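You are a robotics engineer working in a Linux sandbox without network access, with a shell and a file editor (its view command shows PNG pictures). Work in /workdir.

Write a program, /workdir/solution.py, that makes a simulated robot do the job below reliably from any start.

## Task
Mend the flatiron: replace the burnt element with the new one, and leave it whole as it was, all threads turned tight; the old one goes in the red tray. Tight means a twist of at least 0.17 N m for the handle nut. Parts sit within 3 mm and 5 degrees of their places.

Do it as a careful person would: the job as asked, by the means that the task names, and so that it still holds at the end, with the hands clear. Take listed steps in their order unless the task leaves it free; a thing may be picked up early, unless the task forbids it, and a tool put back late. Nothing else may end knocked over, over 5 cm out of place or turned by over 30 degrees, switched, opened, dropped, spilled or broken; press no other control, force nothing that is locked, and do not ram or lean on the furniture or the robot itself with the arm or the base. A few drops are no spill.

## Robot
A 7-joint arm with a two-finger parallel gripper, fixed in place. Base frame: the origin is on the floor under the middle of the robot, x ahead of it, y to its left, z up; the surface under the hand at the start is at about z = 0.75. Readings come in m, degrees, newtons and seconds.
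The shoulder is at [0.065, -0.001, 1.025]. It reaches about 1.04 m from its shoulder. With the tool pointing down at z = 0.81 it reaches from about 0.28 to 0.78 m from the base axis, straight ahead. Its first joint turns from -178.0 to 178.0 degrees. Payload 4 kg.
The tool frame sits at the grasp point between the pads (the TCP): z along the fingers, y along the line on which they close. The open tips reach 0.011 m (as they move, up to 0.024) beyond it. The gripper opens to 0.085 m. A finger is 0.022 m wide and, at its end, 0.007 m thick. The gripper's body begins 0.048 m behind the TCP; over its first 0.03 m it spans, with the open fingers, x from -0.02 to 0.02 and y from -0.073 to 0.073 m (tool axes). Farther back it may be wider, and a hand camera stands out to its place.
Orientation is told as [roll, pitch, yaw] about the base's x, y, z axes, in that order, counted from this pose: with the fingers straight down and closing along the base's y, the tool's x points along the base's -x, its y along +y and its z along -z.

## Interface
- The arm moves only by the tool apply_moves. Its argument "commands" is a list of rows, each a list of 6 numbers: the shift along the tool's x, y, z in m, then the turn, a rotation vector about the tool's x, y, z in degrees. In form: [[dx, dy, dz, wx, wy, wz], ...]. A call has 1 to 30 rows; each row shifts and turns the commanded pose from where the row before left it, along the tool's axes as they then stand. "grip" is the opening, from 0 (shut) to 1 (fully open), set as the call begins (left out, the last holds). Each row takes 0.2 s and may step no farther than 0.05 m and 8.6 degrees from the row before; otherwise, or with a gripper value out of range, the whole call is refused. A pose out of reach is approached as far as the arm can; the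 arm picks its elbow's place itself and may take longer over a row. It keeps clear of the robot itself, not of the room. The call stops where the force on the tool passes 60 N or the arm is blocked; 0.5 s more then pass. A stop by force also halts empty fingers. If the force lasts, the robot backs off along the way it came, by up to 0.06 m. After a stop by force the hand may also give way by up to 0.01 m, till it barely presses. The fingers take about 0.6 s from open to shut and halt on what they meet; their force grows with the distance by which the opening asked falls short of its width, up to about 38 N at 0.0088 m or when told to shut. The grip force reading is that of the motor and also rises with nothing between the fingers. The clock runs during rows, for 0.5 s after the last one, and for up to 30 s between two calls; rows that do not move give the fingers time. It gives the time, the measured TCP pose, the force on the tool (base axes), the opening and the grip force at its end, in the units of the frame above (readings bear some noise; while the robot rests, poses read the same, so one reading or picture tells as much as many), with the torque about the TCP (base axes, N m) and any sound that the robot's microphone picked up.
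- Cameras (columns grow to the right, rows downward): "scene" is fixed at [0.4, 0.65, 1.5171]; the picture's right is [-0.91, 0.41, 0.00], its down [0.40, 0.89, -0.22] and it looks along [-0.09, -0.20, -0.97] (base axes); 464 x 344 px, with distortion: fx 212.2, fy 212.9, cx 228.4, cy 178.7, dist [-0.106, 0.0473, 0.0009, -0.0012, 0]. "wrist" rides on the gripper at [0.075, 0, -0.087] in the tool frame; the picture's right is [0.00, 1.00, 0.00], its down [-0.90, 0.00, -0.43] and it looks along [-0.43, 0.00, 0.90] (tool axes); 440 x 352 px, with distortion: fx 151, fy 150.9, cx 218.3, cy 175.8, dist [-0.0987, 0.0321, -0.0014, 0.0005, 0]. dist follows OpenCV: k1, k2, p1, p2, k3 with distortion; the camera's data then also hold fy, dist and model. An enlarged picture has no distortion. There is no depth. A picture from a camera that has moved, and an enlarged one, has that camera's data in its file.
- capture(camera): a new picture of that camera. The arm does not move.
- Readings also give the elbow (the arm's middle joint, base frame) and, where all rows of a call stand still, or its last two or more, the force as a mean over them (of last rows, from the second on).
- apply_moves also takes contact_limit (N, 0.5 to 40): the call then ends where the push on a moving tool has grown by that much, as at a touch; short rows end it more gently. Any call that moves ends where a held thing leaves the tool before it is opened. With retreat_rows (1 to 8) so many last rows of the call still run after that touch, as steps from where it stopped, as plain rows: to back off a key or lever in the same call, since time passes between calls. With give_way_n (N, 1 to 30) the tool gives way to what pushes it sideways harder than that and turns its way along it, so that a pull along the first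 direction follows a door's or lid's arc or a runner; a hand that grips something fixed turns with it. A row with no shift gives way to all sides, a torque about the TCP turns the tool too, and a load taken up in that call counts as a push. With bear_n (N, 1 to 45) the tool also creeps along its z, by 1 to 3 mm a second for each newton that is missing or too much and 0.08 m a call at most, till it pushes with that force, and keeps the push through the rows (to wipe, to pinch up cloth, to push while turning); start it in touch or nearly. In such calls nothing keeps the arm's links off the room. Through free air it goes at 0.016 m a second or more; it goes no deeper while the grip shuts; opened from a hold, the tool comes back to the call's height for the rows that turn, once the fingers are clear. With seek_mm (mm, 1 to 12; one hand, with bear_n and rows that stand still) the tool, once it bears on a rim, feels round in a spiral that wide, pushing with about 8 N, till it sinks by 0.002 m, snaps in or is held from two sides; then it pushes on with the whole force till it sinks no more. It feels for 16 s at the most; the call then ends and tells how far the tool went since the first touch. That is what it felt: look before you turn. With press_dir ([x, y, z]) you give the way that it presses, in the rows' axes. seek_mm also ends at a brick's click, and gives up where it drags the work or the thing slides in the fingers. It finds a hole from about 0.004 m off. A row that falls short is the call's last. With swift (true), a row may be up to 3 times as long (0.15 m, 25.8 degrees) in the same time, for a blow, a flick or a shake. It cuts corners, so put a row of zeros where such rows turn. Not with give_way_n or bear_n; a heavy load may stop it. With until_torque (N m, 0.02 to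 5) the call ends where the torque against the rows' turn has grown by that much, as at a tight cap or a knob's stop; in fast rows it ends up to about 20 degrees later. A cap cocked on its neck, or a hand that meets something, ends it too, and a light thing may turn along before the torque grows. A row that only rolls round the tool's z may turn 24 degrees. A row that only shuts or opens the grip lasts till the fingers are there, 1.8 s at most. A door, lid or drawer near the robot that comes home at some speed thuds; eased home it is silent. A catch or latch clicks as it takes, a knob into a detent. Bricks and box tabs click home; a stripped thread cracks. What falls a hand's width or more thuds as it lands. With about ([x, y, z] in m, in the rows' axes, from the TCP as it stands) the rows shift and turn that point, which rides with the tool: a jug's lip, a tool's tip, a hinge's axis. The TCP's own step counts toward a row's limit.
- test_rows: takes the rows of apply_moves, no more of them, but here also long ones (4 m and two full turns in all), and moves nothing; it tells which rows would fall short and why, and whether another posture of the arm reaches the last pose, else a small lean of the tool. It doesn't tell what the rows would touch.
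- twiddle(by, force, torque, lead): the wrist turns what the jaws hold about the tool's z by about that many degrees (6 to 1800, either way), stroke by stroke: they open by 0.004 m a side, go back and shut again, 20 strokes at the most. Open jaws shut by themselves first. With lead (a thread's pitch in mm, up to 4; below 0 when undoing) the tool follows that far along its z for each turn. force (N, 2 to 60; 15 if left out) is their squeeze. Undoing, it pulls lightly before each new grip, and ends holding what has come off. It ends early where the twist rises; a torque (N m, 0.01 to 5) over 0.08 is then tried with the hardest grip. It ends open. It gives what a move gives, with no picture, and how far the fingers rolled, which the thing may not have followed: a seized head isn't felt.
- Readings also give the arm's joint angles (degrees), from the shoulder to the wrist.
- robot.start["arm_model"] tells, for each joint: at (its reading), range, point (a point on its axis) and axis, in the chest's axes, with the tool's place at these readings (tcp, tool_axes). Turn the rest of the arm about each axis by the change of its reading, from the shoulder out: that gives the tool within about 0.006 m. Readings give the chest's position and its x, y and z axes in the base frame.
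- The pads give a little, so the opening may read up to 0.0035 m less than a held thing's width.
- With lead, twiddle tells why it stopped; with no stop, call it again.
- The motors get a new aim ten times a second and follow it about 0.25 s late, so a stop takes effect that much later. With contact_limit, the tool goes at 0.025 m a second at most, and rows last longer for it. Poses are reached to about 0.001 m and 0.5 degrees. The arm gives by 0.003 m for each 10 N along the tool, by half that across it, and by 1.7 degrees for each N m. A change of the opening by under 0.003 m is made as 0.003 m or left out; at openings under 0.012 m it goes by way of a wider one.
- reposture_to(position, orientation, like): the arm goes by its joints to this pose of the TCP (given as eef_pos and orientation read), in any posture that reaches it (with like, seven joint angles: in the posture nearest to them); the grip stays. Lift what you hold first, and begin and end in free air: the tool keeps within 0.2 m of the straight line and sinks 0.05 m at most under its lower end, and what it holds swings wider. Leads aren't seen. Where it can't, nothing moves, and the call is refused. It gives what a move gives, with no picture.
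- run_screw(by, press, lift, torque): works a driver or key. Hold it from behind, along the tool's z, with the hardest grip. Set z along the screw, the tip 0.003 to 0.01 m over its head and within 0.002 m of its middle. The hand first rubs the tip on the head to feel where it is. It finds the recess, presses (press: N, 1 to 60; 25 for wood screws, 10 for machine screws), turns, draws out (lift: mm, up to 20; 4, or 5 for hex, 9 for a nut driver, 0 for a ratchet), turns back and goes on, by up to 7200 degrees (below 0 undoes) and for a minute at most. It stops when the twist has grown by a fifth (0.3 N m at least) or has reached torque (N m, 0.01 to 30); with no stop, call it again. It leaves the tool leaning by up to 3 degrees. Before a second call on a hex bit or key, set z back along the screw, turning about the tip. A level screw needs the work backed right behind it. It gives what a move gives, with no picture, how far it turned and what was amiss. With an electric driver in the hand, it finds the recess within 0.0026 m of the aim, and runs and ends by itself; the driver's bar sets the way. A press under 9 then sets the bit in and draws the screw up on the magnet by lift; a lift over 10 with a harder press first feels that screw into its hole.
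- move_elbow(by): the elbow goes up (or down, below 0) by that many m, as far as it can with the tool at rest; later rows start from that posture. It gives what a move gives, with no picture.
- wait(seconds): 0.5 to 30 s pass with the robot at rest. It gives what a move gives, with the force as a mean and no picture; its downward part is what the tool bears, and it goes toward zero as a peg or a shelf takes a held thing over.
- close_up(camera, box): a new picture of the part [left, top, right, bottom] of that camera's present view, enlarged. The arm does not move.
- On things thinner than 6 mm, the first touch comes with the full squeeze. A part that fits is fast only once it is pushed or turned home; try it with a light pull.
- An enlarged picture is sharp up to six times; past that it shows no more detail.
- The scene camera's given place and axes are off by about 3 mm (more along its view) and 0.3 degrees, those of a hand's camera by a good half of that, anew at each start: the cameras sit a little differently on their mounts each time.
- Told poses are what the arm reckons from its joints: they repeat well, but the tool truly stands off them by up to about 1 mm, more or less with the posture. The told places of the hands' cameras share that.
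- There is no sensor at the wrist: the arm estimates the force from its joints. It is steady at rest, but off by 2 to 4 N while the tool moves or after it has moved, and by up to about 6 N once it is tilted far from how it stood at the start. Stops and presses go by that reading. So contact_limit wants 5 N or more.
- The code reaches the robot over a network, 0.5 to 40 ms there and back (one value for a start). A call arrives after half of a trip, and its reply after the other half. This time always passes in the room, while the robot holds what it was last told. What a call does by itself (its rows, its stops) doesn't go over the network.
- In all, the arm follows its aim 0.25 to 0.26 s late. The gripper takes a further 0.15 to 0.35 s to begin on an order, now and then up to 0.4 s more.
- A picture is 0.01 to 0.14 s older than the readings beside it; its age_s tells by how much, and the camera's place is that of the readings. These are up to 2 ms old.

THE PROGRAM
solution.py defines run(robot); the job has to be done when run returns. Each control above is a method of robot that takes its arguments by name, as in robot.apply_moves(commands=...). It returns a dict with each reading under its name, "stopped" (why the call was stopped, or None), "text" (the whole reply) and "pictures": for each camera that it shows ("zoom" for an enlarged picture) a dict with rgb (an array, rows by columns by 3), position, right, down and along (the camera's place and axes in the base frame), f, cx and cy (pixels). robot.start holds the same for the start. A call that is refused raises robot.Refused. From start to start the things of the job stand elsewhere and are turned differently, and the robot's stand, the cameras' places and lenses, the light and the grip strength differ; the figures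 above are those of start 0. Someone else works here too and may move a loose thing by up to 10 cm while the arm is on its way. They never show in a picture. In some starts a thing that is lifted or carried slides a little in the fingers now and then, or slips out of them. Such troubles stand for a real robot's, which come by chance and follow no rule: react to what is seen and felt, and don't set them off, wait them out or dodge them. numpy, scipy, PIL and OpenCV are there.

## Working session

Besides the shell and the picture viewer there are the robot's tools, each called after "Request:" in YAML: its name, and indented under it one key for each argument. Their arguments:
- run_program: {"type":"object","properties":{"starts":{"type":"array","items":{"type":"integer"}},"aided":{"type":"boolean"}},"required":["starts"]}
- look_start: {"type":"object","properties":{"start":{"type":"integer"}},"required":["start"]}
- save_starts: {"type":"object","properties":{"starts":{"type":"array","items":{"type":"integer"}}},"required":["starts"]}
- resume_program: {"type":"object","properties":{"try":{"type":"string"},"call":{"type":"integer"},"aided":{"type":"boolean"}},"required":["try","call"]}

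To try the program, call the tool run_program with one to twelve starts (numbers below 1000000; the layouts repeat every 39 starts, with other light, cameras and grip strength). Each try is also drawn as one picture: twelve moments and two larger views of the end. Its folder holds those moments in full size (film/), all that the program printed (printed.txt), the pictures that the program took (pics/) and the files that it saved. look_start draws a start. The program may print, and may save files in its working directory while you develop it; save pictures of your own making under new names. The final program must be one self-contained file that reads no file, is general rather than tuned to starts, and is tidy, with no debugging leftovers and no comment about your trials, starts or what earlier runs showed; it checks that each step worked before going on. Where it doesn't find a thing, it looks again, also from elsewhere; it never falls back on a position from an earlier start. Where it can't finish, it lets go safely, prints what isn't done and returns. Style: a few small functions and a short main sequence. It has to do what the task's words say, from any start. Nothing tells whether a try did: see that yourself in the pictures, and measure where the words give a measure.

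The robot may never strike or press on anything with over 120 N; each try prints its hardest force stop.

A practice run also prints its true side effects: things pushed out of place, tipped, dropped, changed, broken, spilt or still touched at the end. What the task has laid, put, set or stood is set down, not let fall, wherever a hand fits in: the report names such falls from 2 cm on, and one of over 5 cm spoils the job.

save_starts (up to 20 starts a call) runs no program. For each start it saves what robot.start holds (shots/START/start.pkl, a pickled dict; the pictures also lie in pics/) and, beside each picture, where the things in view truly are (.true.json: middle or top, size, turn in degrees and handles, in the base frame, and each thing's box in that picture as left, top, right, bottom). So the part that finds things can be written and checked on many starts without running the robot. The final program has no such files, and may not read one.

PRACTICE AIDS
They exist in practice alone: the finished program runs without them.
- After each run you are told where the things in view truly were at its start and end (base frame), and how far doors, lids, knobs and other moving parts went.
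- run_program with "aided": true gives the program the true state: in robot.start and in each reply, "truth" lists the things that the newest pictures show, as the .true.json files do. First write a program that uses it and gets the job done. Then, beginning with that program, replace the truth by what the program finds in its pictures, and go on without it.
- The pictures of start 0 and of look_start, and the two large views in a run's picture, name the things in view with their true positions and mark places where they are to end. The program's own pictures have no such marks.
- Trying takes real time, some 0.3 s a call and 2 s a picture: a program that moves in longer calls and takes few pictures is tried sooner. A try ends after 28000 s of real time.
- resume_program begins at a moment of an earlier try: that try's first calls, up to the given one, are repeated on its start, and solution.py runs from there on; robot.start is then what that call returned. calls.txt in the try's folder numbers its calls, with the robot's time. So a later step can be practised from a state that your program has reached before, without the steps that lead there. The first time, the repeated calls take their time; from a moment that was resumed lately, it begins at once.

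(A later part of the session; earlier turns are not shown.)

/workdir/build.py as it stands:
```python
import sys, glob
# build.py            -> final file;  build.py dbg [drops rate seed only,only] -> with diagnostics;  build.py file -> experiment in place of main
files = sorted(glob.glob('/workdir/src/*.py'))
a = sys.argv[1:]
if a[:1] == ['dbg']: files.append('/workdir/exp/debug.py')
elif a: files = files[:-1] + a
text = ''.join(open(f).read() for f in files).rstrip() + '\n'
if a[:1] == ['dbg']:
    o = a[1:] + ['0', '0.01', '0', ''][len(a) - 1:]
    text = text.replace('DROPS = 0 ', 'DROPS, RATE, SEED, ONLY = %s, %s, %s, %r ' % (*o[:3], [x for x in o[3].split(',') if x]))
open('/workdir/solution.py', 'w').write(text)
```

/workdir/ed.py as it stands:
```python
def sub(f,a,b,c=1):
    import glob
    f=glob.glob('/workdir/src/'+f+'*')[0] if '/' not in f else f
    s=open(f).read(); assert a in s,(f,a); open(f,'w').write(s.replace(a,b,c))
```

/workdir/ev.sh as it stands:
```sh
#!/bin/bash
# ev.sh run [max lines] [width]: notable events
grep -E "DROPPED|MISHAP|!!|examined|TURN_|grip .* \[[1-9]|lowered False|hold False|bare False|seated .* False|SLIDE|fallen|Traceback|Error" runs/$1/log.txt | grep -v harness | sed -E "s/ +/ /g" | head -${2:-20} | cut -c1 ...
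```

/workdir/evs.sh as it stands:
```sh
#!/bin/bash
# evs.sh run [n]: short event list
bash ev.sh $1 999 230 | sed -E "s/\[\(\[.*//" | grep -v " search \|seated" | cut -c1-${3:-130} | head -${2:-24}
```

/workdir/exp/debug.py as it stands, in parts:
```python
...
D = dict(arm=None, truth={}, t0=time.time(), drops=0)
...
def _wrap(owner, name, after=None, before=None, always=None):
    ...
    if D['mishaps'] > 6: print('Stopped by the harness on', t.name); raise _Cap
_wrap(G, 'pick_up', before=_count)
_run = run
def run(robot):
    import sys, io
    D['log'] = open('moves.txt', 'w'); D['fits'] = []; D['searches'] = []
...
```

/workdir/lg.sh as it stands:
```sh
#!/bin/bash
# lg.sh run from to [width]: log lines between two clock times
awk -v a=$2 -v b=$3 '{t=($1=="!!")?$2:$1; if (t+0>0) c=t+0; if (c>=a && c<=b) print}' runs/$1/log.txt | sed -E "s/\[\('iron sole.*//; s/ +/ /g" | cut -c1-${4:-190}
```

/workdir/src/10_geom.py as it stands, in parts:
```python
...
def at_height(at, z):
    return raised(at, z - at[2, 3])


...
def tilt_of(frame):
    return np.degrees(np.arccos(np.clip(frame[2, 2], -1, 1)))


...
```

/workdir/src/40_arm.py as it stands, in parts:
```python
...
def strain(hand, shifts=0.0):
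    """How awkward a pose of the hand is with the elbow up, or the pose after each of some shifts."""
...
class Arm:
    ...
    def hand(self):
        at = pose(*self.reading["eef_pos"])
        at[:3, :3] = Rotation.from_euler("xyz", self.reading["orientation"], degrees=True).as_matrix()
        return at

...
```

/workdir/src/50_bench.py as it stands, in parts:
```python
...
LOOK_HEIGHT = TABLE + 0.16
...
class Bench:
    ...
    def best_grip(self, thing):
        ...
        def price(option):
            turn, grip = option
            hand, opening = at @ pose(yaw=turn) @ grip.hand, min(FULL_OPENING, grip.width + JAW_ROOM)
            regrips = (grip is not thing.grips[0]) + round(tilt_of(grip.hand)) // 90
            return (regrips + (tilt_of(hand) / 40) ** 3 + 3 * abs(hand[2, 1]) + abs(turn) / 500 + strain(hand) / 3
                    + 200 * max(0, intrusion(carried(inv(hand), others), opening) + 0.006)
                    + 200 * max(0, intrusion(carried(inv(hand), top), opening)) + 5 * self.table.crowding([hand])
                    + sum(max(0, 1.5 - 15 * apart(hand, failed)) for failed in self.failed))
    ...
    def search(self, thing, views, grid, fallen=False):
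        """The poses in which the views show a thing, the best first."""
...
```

View /workdir/view/a.png

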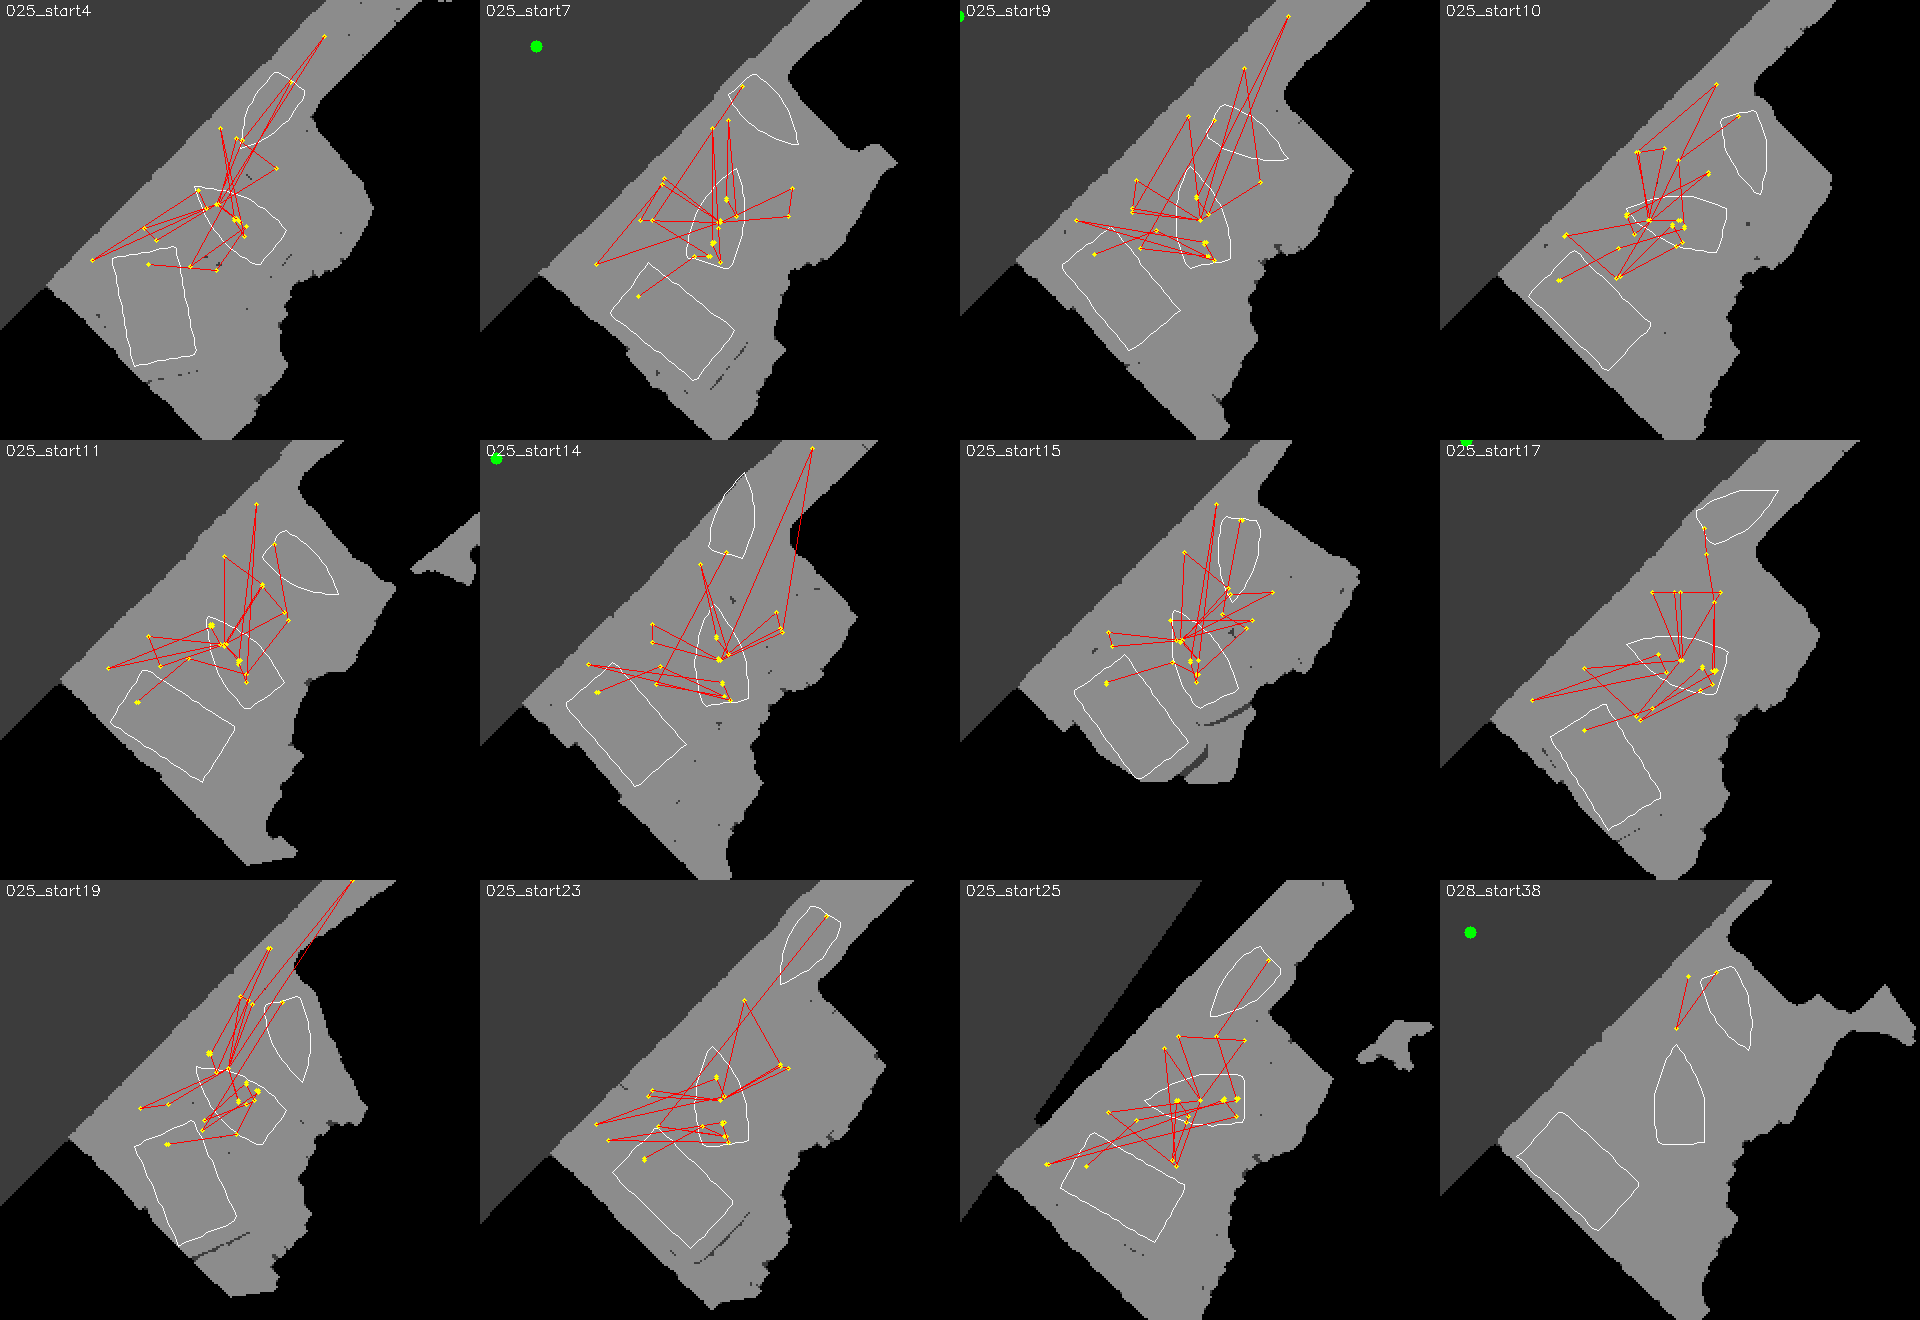

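```bash
cd /workdir && python3 - <<'E'
import re,glob,numpy as np
for f in sorted(glob.glob('runs/02[2345]*/log.txt')):
    L=open(f).read().splitlines()
    if f.startswith('runs/024'): continue
    for i,l in enumerate(L):
        m=re.search(r'DROPPED (.*?) \(([\d.]+) ([\d.]+) ([\d.]+)',l)
        if not m: continue
        for k in L[i+1:i+60]:
            if 'DROPPED' in k: break
            e=re.search(r'examined %s True \(([\d.]+) ([\d.]+) ([\d.]+) y\S+ t([\d.]+)'%m[1],k)
            if e: print(f[5:16],m[1],'z',m[4],'moved %.0f mm'%(1e3*np.hypot(float(m[2])-float(e[1]),float(m[3])-float(e[2]))),'z',e[3],'tilt',e[4]); break
        else: print(f[5:16],m[1],'z',m[4],'-')
E
bash lg.sh 028_start34 130 166 170; grep -E " #(4[5-9]|50) " runs/028_start34/moves.txt | sed -E 's/ N\[.*//' | cut -c1-250;  grep -E " #(8[89]|9[0-4]) " runs/028_start31/moves.txt | sed -E 's/ N\[.*//' | cut -c1-250; grep -E " #(8[0-4]) " runs/028_start34/moves.txt | sed -E 's/ N\[.*//' | cut -c1-250
```

```text
023_start41 handle z 0.8698 moved 220 mm z 0.7500 tilt 0.0
023_start47 rear nut z 0.8688 moved 3 mm z 0.7500 tilt 0.0
023_start47 hood z 0.8394 -
023_start52 front nut z 0.8571 moved 193 mm z 0.7822 tilt 89.5
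023_start52 hood z 0.8666 moved 9 mm z 0.7500 tilt 0.0
 133.9 #45 TURN_OVER new element real 171
 !! 152.3 #50 apply_moves n30 {} p[0.1972, 0.4961, 0.8733] o[0.0, 43.7, -20.1] F[0.2, -0.6, 0.0] M[-0.02, 0.13, -0.14] w0.0676 q [23, 62, -58, 84, 6, 58, 94] stopped in r
 152.3 #50 MISHAP the arm stopped in row 19: the held thing left the tool
the arm stopped in row 19: the held thing left the tool
 152.3 #50 LEAVE_HOLD new element real 191
 158.0 #53 PICK_UP new element None real 195
 165.3 #59 search new element 3 fallen 5 (0.2082 0.4619 0.7499 y-173.9 t0.2) (0.2082 0.4619 0.7499 y-173.9 t0.2) (0.2082 0.4619 0.7499 y-173.9 t0.2) cpu 15.6 [([0.202, 0.
 165.3 #59 examined new element True (0.2083 0.4619 0.7500 y-173.9 t0.0)
 165.3 #59 grip new element [0] hand (0.2808 0.4697 0.7810 y6.1 t0.0) twist 121
133.9 #45 apply_moves n6 {} p[0.138, 0.5169, 0.8916] o[-1.1, -29.3, -18.9] F[-0.3, -2.5, -0.7] M[0.33, 0.02, 0.14] w0.0789 q [80, 50, -32, 73, 47, 86, 41]  
136.6 #46 apply_moves n4 {} p[0.1377, 0.5174, 1.0246] o[-1.1, -29.3, -18.9] F[0.7, -2.0, -1.3] M[0.33, 0.0, 0.02] w0.0789 q [82, 43, -33, 60, 44, 102, 52]  
140.4 #47 apply_moves n16 {} p[0.1179, 0.5253, 1.019] o[-0.3, 72.9, -20.3] F[0.7, -2.8, 0.1] M[0.06, -0.04, -0.25] w0.0789 q [19, 70, -74, 83, -9, 61, 95]  
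146.9 #48 apply_moves n30 {'contact_limit': 6} p[0.1165, 0.5256, 0.8993] o[-0.4, 72.8, -20.3] F[1.0, -2.2, 1.6] M[-0.24, -0.28, -0.01] w0.0789 q [20, 81, -68, 85, -4, 56, 103]  
148.0 #49 apply_moves n2 {'contact_limit': 6} p[0.1167, 0.5255, 0.899] o[-0.4, 72.8, -20.2] F[1.1, -3.6, 2.9] M[-0.19, -0.4, -0.17] w0.0789 q [20, 81, -68, 85, -4, 56, 103] stopped in row 2: the force on the tool changed by as much as was asked; the 
152.3 #50 apply_moves n30 {} p[0.1972, 0.4961, 0.8733] o[0.0, 43.7, -20.1] F[0.2, -0.6, 0.0] M[-0.02, 0.13, -0.14] w0.0676 q [23, 62, -58, 84, 6, 58, 94] stopped in row 19: the held thing left the tool; the commanded pose is now the measured one 
251.2 #88 apply_moves n6 {} p[0.1253, 0.5539, 0.8924] o[-1.2, -28.6, -6.3] F[-0.6, 3.3, -0.9] M[-0.41, -0.11, -0.29] w0.0784 q [76, 56, -48, 70, 61, 91, 46]  
253.9 #89 apply_moves n4 {} p[0.1253, 0.5534, 1.024] o[-1.2, -28.5, -6.3] F[0.3, 2.5, -1.0] M[-0.41, -0.03, -0.14] w0.0784 q [78, 48, -50, 58, 58, 104, 57]  
260.4 #90 apply_moves n28 {} p[0.3694, 0.5624, 1.0185] o[0.3, 73.2, -179.7] F[1.4, 3.9, 1.9] M[-0.19, 0.6, -0.62] w0.0784 q [105, 51, 30, 80, 59, 63, -120]  
266.9 #91 apply_moves n30 {'contact_limit': 6} p[0.3703, 0.5624, 0.9022] o[0.5, 73.4, -179.5] F[-1.0, 2.8, 6.5] M[-0.4, 0.33, -0.51] w0.0784 q [105, 63, 30, 82, 59, 58, -132]  
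268.1 #92 apply_moves n2 {'contact_limit': 6} p[0.3706, 0.5623, 0.9023] o[0.4, 73.1, -179.5] F[-0.7, 2.8, 2.5] M[-0.33, 0.29, -0.48] w0.0784 q [105, 63, 30, 82, 59, 58, -132] stopped in row 2: the force on the tool changed by as much as was asked; th
274.8 #93 apply_moves n30 {} p[0.245, 0.5622, 0.8311] o[-0.2, 24.3, 179.8] F[-1.1, 0.7, 0.0] M[-0.17, -0.23, 0.03] w0.0784 q [85, 48, 2, 79, 28, 53, -101]  
278.4 #94 apply_moves n15 {} p[0.2289, 0.5638, 0.778] o[-0.2, 3.2, -179.8] F[-1.6, 1.6, 10.7] M[-0.34, -0.12, 0.01] w0.0 q [69, 54, -11, 75, 15, 52, -85] stopped in row 14: the held thing left the tool; the commanded pose is now the measured one 
221.4 #80 apply_moves n21 {'contact_limit': 8} p[0.2798, 0.4468, 0.7787] o[-0.1, -37.9, -120.1] F[2.4, -2.3, 2.6] M[0.38, 0.09, -0.28] w0.04 q [62, 72, -3, 42, 0, 104, -4]  
222.5 #81 apply_moves n1 {'grip': 0.0} p[0.2801, 0.4467, 0.7799] o[0.1, -37.9, -120.2] F[2.4, -2.6, 4.3] M[0.21, 0.15, -0.3] w0.0261 q [62, 72, -2, 42, 0, 104, -4]  
224.2 #82 apply_moves n6 {} p[0.2795, 0.446, 0.8942] o[-0.1, -38.0, -120.1] F[0.9, -3.5, -1.8] M[0.33, 0.13, -0.09] w0.0261 q [62, 65, -3, 38, 0, 116, -4]  
225.8 #83 apply_moves n3 {} p[0.2802, 0.4467, 0.9127] o[0.1, -37.5, -120.2] F[0.0, -4.5, -0.8] M[0.38, -0.02, -0.16] w0.0261 q [63, 63, 2, 37, -3, 118, -2]  
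226.6 #84 apply_moves n22 {} p[0.2806, 0.4464, 0.9174] o[-0.3, -37.1, -120.0] F[0.5, -2.2, -2.8] M[0.09, 0.1, -0.1] w0.0261 q [63, 63, 2, 37, -3, 118, -2]  
```

```bash
cd /workdir && python3 - <<'E'
from ed import sub
sub('50','''            return (regrips + (tilt_of(hand) / 40) ** 3 + 3 * abs(hand[2, 1]) + abs(turn) / 500 + strain(hand) / 3
''','''            return (regrips + (tilt_of(hand) / 40) ** 3 + 3 * abs(hand[2, 1]) + abs(turn) / 500
                    + strain(hand) / 3 + strain(at_height(hand, LOOK_HEIGHT)) / 12
''')
sub('exp/debug.py','''_wrap(G, 'pick_up', before=_count)''','''_wrap(G, 'pick_up', before=_count)
def _lost(r, s, *a):
    if "can't find" in a[0]: D['mishaps'] += 4
_wrap(Mishap, '__init__', _lost)''')
E
python3 build.py dbg && python3 -c "import solution"
```

```text
(no output)
```

Request:
run_program:
  starts: [18,26,27,28,29,30,31,33,34,37,38,60]
  aided: true

```text
start 18: the program ran to its end; ended at 979 s after 549 calls; force stops 0; side effects: none; picture: runs/029_start18/film.png
truly, at the start (base frame, m): iron soleplate middle [0.507, 0.419, 0.799], turned -126.0 degrees; iron hood middle [0.507, 0.419, 0.782], turned -126.0 degrees; iron handle middle [0.514, 0.428, 0.814], turned -126.0 degrees; new element middle [0.297, 0.544, 0.76], turned -39.0 degrees; handle nut middle [0.541, 0.465, 0.846], turned -126.0 degrees; handle nut middle [0.487, 0.391, 0.846], turned -126.0 degrees; red tray top [0.654, 0.293, 0.754], turned 130.0 degrees; red tray middle [0.654, 0.293, 0.764], turned -50.0 degrees
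truly, at the end (base frame, m): iron soleplate middle [0.507, 0.42, 0.799], turned -127.0 degrees; iron hood middle [0.507, 0.421, 0.781], turned -128.0 degrees; iron handle middle [0.514, 0.429, 0.814], turned -127.0 degrees; handle nut middle [0.542, 0.465, 0.846], turned -144.0 degrees; handle nut middle [0.486, 0.392, 0.846], turned -125.0 degrees; burnt element middle [0.651, 0.29, 0.764], turned 40.0 degrees; red tray top [0.654, 0.293, 0.754], turned 130.0 degrees; red tray middle [0.654, 0.293, 0.764], turned -50.0 degrees
the rear nut is tight at about 0.33 N m
the front nut is tight at about 0.34 N m
The iron is mended.

start 26: the program ran to its end; ended at 1035 s after 578 calls; force stops 0; side effects: none; picture: runs/029_start26/film.png
truly, at the start (base frame, m): iron soleplate middle [0.444, 0.485, 0.799], turned -102.0 degrees; iron hood middle [0.444, 0.485, 0.782], turned -102.0 degrees; iron handle middle [0.446, 0.496, 0.814], turned -102.0 degrees; new element middle [0.146, 0.596, 0.76], turned -74.0 degrees; handle nut middle [0.455, 0.541, 0.846], turned -102.0 degrees; handle nut middle [0.437, 0.451, 0.846], turned -102.0 degrees; red tray top [0.595, 0.297, 0.754], turned 132.0 degrees; red tray middle [0.595, 0.297, 0.764], turned -48.0 degrees
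truly, at the end (base frame, m): iron soleplate middle [0.444, 0.485, 0.799], turned -102.0 degrees; iron hood middle [0.443, 0.485, 0.781], turned -102.0 degrees; iron handle middle [0.446, 0.495, 0.814], turned -102.0 degrees; handle nut middle [0.456, 0.54, 0.846], turned -118.0 degrees; handle nut middle [0.436, 0.45, 0.846], turned -120.0 degrees; burnt element middle [0.59, 0.295, 0.764], turned 42.0 degrees; red tray top [0.595, 0.297, 0.754], turned 132.0 degrees; red tray middle [0.595, 0.297, 0.764], turned -48.0 degrees; upturned basket middle [0.512, 0.787, 0.786], turned 150.0 degrees
 517.6 #265 MISHAP the fingers missed the pressure plate
the rear nut is tight at about 0.43 N m
the front nut is tight at about 0.36 N m
The iron is mended.

start 27: the program ran to its end; ended at 1024 s after 589 calls; force stops 0; side effects: none; picture: runs/029_start27/film.png
truly, at the start (base frame, m): iron soleplate middle [0.519, 0.416, 0.799], turned -123.0 degrees; iron hood middle [0.519, 0.417, 0.782], turned -123.0 degrees; iron handle middle [0.525, 0.425, 0.814], turned -123.0 degrees; new element middle [0.364, 0.516, 0.76], turned -48.0 degrees; handle nut middle [0.55, 0.464, 0.846], turned -123.0 degrees; handle nut middle [0.5, 0.387, 0.846], turned -123.0 degrees; red tray top [0.612, 0.263, 0.754], turned 136.0 degrees; red tray middle [0.612, 0.263, 0.764], turned -44.0 degrees
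truly, at the end (base frame, m): iron soleplate middle [0.517, 0.415, 0.799], turned -123.0 degrees; iron hood middle [0.516, 0.415, 0.781], turned -123.0 degrees; iron handle middle [0.522, 0.424, 0.814], turned -123.0 degrees; handle nut middle [0.548, 0.463, 0.846], turned -134.0 degrees; handle nut middle [0.498, 0.385, 0.846], turned -138.0 degrees; burnt element middle [0.608, 0.261, 0.764], turned 46.0 degrees; red tray top [0.612, 0.263, 0.754], turned 136.0 degrees; red tray middle [0.612, 0.263, 0.764], turned -44.0 degrees
the rear nut is tight at about 0.51 N m
the front nut is tight at about 0.39 N m
The iron is mended.

start 28: the program ran to its end; ended at 920 s after 417 calls; force stops 0; side effects: none; picture: runs/029_start28/film.png
truly, at the start (base frame, m): iron soleplate middle [0.563, 0.433, 0.799], turned -138.0 degrees; iron hood middle [0.564, 0.434, 0.782], turned -138.0 degrees; iron handle middle [0.571, 0.441, 0.814], turned -138.0 degrees; new element middle [0.216, 0.597, 0.76], turned 123.0 degrees; handle nut middle [0.605, 0.472, 0.846], turned -138.0 degrees; handle nut middle [0.537, 0.41, 0.846], turned -138.0 degrees; red tray top [0.729, 0.336, 0.754], turned 134.0 degrees
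truly, at the end (base frame, m): iron soleplate middle [0.523, 0.372, 0.799], turned -138.0 degrees; iron hood middle [0.523, 0.373, 0.782], turned -138.0 degrees; iron handle middle [0.398, 0.553, 0.762], turned -100.0 degrees; handle nut middle [0.347, 0.409, 0.757], turned 174.0 degrees; handle nut middle [0.124, 0.651, 0.757], turned -11.0 degrees; burnt element middle [0.724, 0.332, 0.764], turned 44.0 degrees; red tray top [0.729, 0.336, 0.754], turned 134.0 degrees; leaflet middle [0.281, 0.784, 0.874], turned -42.0 degrees; upturned basket middle [0.582, 0.787, 0.786], turned 150.0 degrees; red tray middle [0.729, 0.336, 0.764], turned -46.0 degrees
 325.9 #162 MISHAP the arm stopped in row 7: the held thing left the t
 657.0 #345 MISHAP the arm stopped in row 6: the held thing left the t
 700.6 #358 MISHAP the fingers met something by the handle
 743.2 #370 MISHAP the fingers met something by the handle
Stopped by the harness on handle

start 29: the program ran to its end; ended at 1028 s after 588 calls; force stops 0; side effects: none; picture: runs/029_start29/film.png
truly, at the start (base frame, m): iron soleplate middle [0.59, 0.384, 0.799], turned 165.0 degrees; iron hood middle [0.59, 0.384, 0.782], turned 165.0 degrees; iron handle middle [0.601, 0.381, 0.814], turned 165.0 degrees; new element middle [0.322, 0.506, 0.76], turned -28.0 degrees; handle nut middle [0.645, 0.369, 0.846], turned 165.0 degrees; handle nut middle [0.556, 0.393, 0.846], turned 165.0 degrees; red tray top [0.73, 0.184, 0.754], turned 146.0 degrees; red tray middle [0.73, 0.184, 0.764], turned -34.0 degrees
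truly, at the end (base frame, m): iron soleplate middle [0.587, 0.38, 0.799], turned 165.0 degrees; iron hood middle [0.588, 0.379, 0.781], turned 165.0 degrees; iron handle middle [0.598, 0.378, 0.814], turned 165.0 degrees; handle nut middle [0.642, 0.365, 0.846], turned 116.0 degrees; handle nut middle [0.553, 0.389, 0.846], turned 159.0 degrees; burnt element middle [0.728, 0.179, 0.764], turned 56.0 degrees; red tray top [0.73, 0.184, 0.754], turned 146.0 degrees; red tray middle [0.73, 0.184, 0.764], turned -34.0 degrees; upturned basket middle [0.653, 0.716, 0.786], turned 150.0 degrees; leaflet middle [0.347, 0.726, 0.874], turned -45.0 degrees
the rear nut is tight at about 0.39 N m
the front nut is tight at about 0.32 N m
The iron is mended.

start 30: the program ran to its end; ended at 1080 s after 600 calls; force stops 0; side effects: none; picture: runs/029_start30/film.png
truly, at the start (base frame, m): iron soleplate middle [0.532, 0.332, 0.799], turned -172.0 degrees; iron hood middle [0.533, 0.332, 0.782], turned -172.0 degrees; iron handle middle [0.543, 0.334, 0.814], turned -172.0 degrees; new element middle [0.385, 0.422, 0.76], turned -140.0 degrees; handle nut middle [0.589, 0.34, 0.846], turned -172.0 degrees; handle nut middle [0.497, 0.327, 0.846], turned -172.0 degrees; red tray top [0.695, 0.186, 0.754], turned 139.0 degrees; red tray middle [0.695, 0.186, 0.764], turned -41.0 degrees
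truly, at the end (base frame, m): iron soleplate middle [0.532, 0.332, 0.799], turned -171.0 degrees; iron hood middle [0.533, 0.333, 0.781], turned -171.0 degrees; iron handle middle [0.542, 0.334, 0.814], turned -172.0 degrees; handle nut middle [0.588, 0.34, 0.846], turned -180.0 degrees; handle nut middle [0.497, 0.327, 0.846], turned -125.0 degrees; burnt element middle [0.689, 0.179, 0.764], turned 49.0 degrees; red tray top [0.695, 0.186, 0.754], turned 139.0 degrees; red tray middle [0.695, 0.186, 0.764], turned -41.0 degrees; upturned basket middle [0.547, 0.681, 0.786], turned 150.0 degrees
the rear nut is tight at about 0.31 N m
 847.9 #462 MISHAP the arm stopped in row 5: the held thing left the t
 876.3 #475 MISHAP the arm stopped in row 6: the held thing left the t
 903.1 #488 MISHAP the arm stopped in row 6: the held thing left the t
The iron is mended.

start 31: the program ran to its end; ended at 1038 s after 569 calls; force stops 0; side effects: none; picture: runs/029_start31/film.png
truly, at the start (base frame, m): iron soleplate middle [0.465, 0.473, 0.799], turned -132.0 degrees; iron hood middle [0.465, 0.474, 0.782], turned -132.0 degrees; iron handle middle [0.472, 0.482, 0.814], turned -132.0 degrees; new element middle [0.255, 0.541, 0.76], turned 169.0 degrees; handle nut middle [0.503, 0.516, 0.846], turned -132.0 degrees; handle nut middle [0.441, 0.448, 0.846], turned -132.0 degrees; red tray top [0.598, 0.346, 0.754], turned 132.0 degrees
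truly, at the end (base frame, m): iron soleplate middle [0.464, 0.471, 0.799], turned -132.0 degrees; iron hood middle [0.464, 0.472, 0.781], turned -133.0 degrees; iron handle middle [0.471, 0.479, 0.814], turned -133.0 degrees; handle nut middle [0.502, 0.513, 0.846], turned -147.0 degrees; handle nut middle [0.44, 0.445, 0.846], turned -143.0 degrees; burnt element middle [0.593, 0.343, 0.764], turned 41.0 degrees; red tray top [0.598, 0.346, 0.754], turned 132.0 degrees; red tray middle [0.598, 0.346, 0.764], turned -48.0 degrees; upturned basket middle [0.476, 0.823, 0.786], turned 150.0 degrees
the rear nut is tight at about 0.56 N m
the front nut is tight at about 0.29 N m
The iron is mended.

start 33: the program ran to its end; ended at 1017 s after 569 calls; force stops 0; side effects: none; picture: runs/029_start33/film.png
truly, at the start (base frame, m): iron soleplate middle [0.432, 0.441, 0.799], turned -171.0 degrees; iron hood middle [0.433, 0.441, 0.782], turned -171.0 degrees; iron handle middle [0.443, 0.443, 0.814], turned -171.0 degrees; new element middle [0.161, 0.522, 0.76], turned -54.0 degrees; handle nut middle [0.488, 0.45, 0.846], turned -171.0 degrees; handle nut middle [0.398, 0.436, 0.846], turned -171.0 degrees; red tray top [0.589, 0.316, 0.754], turned 144.0 degrees; red tray middle [0.589, 0.316, 0.764], turned -36.0 degrees
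truly, at the end (base frame, m): iron soleplate middle [0.433, 0.442, 0.799], turned -170.0 degrees; iron hood middle [0.434, 0.442, 0.781], turned -170.0 degrees; iron handle middle [0.444, 0.444, 0.814], turned -171.0 degrees; handle nut middle [0.49, 0.451, 0.846], turned -176.0 degrees; handle nut middle [0.399, 0.436, 0.846], turned 179.0 degrees; burnt element middle [0.587, 0.313, 0.764], turned 55.0 degrees; red tray top [0.589, 0.316, 0.754], turned 144.0 degrees; red tray middle [0.589, 0.316, 0.764], turned -36.0 degrees; upturned basket middle [0.476, 0.752, 0.786], turned 150.0 degrees; leaflet middle [0.17, 0.761, 0.874], turned -45.0 degrees
 515.5 #268 MISHAP the fingers missed the pressure plate
the rear nut is tight at about 0.37 N m
the front nut is tight at about 0.42 N m
The iron is mended.

start 34: the program ran to its end; ended at 929 s after 548 calls; force stops 0; side effects: none; picture: runs/029_start34/film.png
truly, at the start (base frame, m): iron soleplate middle [0.427, 0.454, 0.799], turned -107.0 degrees; iron hood middle [0.427, 0.455, 0.782], turned -107.0 degrees; iron handle middle [0.43, 0.465, 0.814], turned -107.0 degrees; new element middle [0.108, 0.541, 0.76], turned 170.0 degrees; handle nut middle [0.444, 0.509, 0.846], turned -107.0 degrees; handle nut middle [0.417, 0.421, 0.846], turned -107.0 degrees; red tray top [0.538, 0.243, 0.754], turned 100.0 degrees
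truly, at the end (base frame, m): iron soleplate middle [0.429, 0.455, 0.799], turned -108.0 degrees; iron hood middle [0.429, 0.457, 0.781], turned -107.0 degrees; iron handle middle [0.431, 0.466, 0.814], turned -108.0 degrees; handle nut middle [0.446, 0.51, 0.846], turned -115.0 degrees; handle nut middle [0.418, 0.422, 0.846], turned -125.0 degrees; burnt element middle [0.531, 0.242, 0.764], turned 9.0 degrees; red tray top [0.538, 0.243, 0.754], turned 100.0 degrees; red tray middle [0.538, 0.243, 0.764], turned -80.0 degrees; upturned basket middle [0.476, 0.752, 0.786], turned 150.0 degrees
the rear nut is tight at about 0.45 N m
the front nut is tight at about 0.36 N m
The iron is mended.

start 37: the program ran to its end; ended at 960 s after 562 calls; force stops 0; side effects: none; picture: runs/029_start37/film.png
truly, at the start (base frame, m): iron soleplate middle [0.532, 0.409, 0.799], turned -87.0 degrees; iron hood middle [0.532, 0.41, 0.782], turned -87.0 degrees; iron handle middle [0.531, 0.42, 0.814], turned -87.0 degrees; new element middle [0.313, 0.492, 0.76], turned -49.0 degrees; handle nut middle [0.529, 0.466, 0.846], turned -87.0 degrees; handle nut middle [0.533, 0.374, 0.846], turned -87.0 degrees; red tray top [0.753, 0.285, 0.754], turned 136.0 degrees; leaflet middle [0.346, 0.728, 0.874], turned -45.0 degrees
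truly, at the end (base frame, m): iron soleplate middle [0.529, 0.409, 0.799], turned -89.0 degrees; iron hood middle [0.529, 0.409, 0.781], turned -89.0 degrees; iron handle middle [0.529, 0.419, 0.814], turned -89.0 degrees; handle nut middle [0.528, 0.466, 0.846], turned -145.0 degrees; handle nut middle [0.53, 0.374, 0.846], turned -118.0 degrees; burnt element middle [0.75, 0.281, 0.764], turned 46.0 degrees; red tray top [0.753, 0.285, 0.754], turned 136.0 degrees; red tray middle [0.753, 0.285, 0.764], turned -44.0 degrees
the rear nut is tight at about 0.45 N m
the front nut is tight at about 0.33 N m
The iron is mended.

start 38: the program ran to its end; ended at 1046 s after 608 calls; force stops 0; side effects: none; picture: runs/029_start38/film.png
truly, at the start (base frame, m): iron soleplate middle [0.385, 0.416, 0.799], turned -177.0 degrees; iron hood middle [0.385, 0.416, 0.782], turned -177.0 degrees; iron handle middle [0.396, 0.416, 0.814], turned -177.0 degrees; new element middle [0.218, 0.523, 0.76], turned 22.0 degrees; handle nut middle [0.442, 0.419, 0.846], turned -177.0 degrees; handle nut middle [0.35, 0.414, 0.846], turned -177.0 degrees; red tray top [0.537, 0.217, 0.754], turned 137.0 degrees; leaflet middle [0.021, 0.69, 0.874], turned -44.0 degrees
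truly, at the end (base frame, m): iron soleplate middle [0.386, 0.415, 0.799], turned -178.0 degrees; iron hood middle [0.387, 0.415, 0.781], turned -178.0 degrees; iron handle middle [0.397, 0.416, 0.814], turned -178.0 degrees; handle nut middle [0.443, 0.417, 0.846], turned 128.0 degrees; handle nut middle [0.351, 0.413, 0.846], turned 174.0 degrees; burnt element middle [0.534, 0.213, 0.764], turned 47.0 degrees; red tray top [0.537, 0.217, 0.754], turned 137.0 degrees; red tray middle [0.537, 0.217, 0.764], turned -43.0 degrees; upturned basket middle [0.406, 0.752, 0.786], turned 150.0 degrees
 355.7 #185 MISHAP the arm stopped in row 12: the held thing left the 
 477.4 #256 MISHAP the fingers missed the new element
 687.8 #360 MISHAP the arm stopped in row 6: the held thing left the t
the rear nut is tight at about 0.37 N m
The iron is mended.

start 60: the program ran to its end; ended at 1066 s after 621 calls; force stops 0; side effects: none; picture: runs/029_start60/film.png
truly, at the start (base frame, m): iron soleplate middle [0.467, 0.237, 0.799], turned -164.0 degrees; iron hood middle [0.468, 0.237, 0.782], turned -164.0 degrees; iron handle middle [0.478, 0.24, 0.814], turned -164.0 degrees; new element middle [0.165, 0.43, 0.76], turned 126.0 degrees; handle nut middle [0.522, 0.253, 0.846], turned -164.0 degrees; handle nut middle [0.434, 0.227, 0.846], turned -164.0 degrees; red tray top [0.707, 0.145, 0.754], turned 136.0 degrees; leaflet middle [0.266, 0.576, 0.874], turned -45.0 degrees; upturned basket middle [0.547, 0.61, 0.786], turned 150.0 degrees; red tray middle [0.707, 0.145, 0.764], turned -44.0 degrees
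truly, at the end (base frame, m): iron soleplate middle [0.466, 0.238, 0.799], turned -165.0 degrees; iron hood middle [0.467, 0.238, 0.781], turned -165.0 degrees; iron handle middle [0.476, 0.241, 0.814], turned -165.0 degrees; handle nut middle [0.521, 0.252, 0.846], turned 177.0 degrees; handle nut middle [0.432, 0.228, 0.846], turned -179.0 degrees; burnt element middle [0.702, 0.142, 0.764], turned 46.0 degrees; red tray top [0.707, 0.145, 0.754], turned 136.0 degrees; red tray middle [0.707, 0.145, 0.764], turned -44.0 degrees; leaflet middle [0.266, 0.576, 0.874], turned -45.0 degrees
 412.1 #224 MISHAP the arm stopped in row 7: the held thing left the t
 460.9 #257 MISHAP the arm stopped in row 5: the held thing left the t
the rear nut is tight at about 0.42 N m
 864.4 #487 MISHAP the fingers missed the front nut
The iron is mended.
```

```bash
cd /workdir && ls && wc -l src/* && bash evs.sh 029_start28 | head -80
```

```text
P.json
all.txt
base.py
build.py
calib2.py
calib_shapes.py
dev.py
devlib.py
ds.sh
ed.py
ev.sh
evs.sh
exp
fitsview.py
lg.sh
mm.py
mont.py
ortho.py
pics
runs
shapes_dev.py
shots
solution.py
src
src_old1
src_old2
src_old3
start0
t1.py
t10.py
t11.py
t12.py
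t13.py
t14.py
t15.py
t16.py
t17.py
t18.py
t19.py
t2.py
t20.py
t21.py
t22.py
t23.py
t24.py
t25.py
t26.py
t27.py
t28.py
t29.py
t3.py
t30.py
t4.py
t5.py
t6.py
t7.py
t8.py
t9.py
tab.py
view
   20 src/00_head.py
  152 src/10_geom.py
  110 src/20_parts.py
  148 src/30_vision.py
   76 src/35_search.py
   73 src/37_table.py
  184 src/40_arm.py
  270 src/50_bench.py
  336 src/60_steps.py
   46 src/90_main.py
 1415 total
 34.5 #12 SLIDE_IRON (0.5314 0.3775 0.7500 y-137.6 t0.0) None real 84
 !! 325.9 #162 apply_moves n14 {} p[0.3178, 0.4936, 0.8974] o[-0.4, -0.1, -0.3] F[-0.4, 0.2, -0.6] M[0.0, -0.07, -0.06] w0.0 q [31
 325.9 #162 MISHAP the arm stopped in row 7: the held thing left the tool
 349.1 #176 examined front nut True (0.3634 0.4566 0.7500 y1.1 t0.0)
 !! 657.0 #345 apply_moves n6 {} p[0.3153, 0.4973, 0.9275] o[0.0, 0.0, -150.1] F[0.1, -0.3, 0.3] M[0.21, -0.11, -0.04] w0.0 q [54,
 657.0 #345 MISHAP the arm stopped in row 6: the held thing left the tool
 665.4 #353 examined handle True (0.3518 0.4904 0.7623 y-142.4 t90.0)
 665.4 #353 grip handle [16] hand (0.3031 0.4782 0.7793 y-52.6 t30.0) twist 64
 700.6 #358 MISHAP the fingers met something by the handle
 708.8 #365 examined handle True (0.3522 0.4893 0.7623 y-141.9 t90.0)
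 708.8 #365 grip handle [6] hand (0.3759 0.5333 0.7799 y-52.1 t30.0) twist 69
 743.2 #370 MISHAP the fingers met something by the handle
 751.6 #377 examined handle True (0.3523 0.4891 0.7622 y-142.0 t90.0)
 751.6 #377 grip handle [8] hand (0.3897 0.5158 0.7797 y-51.9 t30.0) twist 71
 789.3 #383 TURN_UP handle real 1188
 814.2 #394 examined handle True (0.3638 0.5599 0.7622 y79.9 t90.0)
 814.2 #394 grip handle [6] hand (0.3753 0.5110 0.7793 y170.0 t30.0) twist -68
 851.6 #399 MISHAP the fingers met something by the handle
 860.7 #406 examined handle True (0.3631 0.5600 0.7621 y79.8 t90.0)
 860.7 #406 grip handle [17] hand (0.3810 0.6034 0.7791 y169.8 t0.1) twist -72
 898.8 #411 TURN_UP handle real 1335
```

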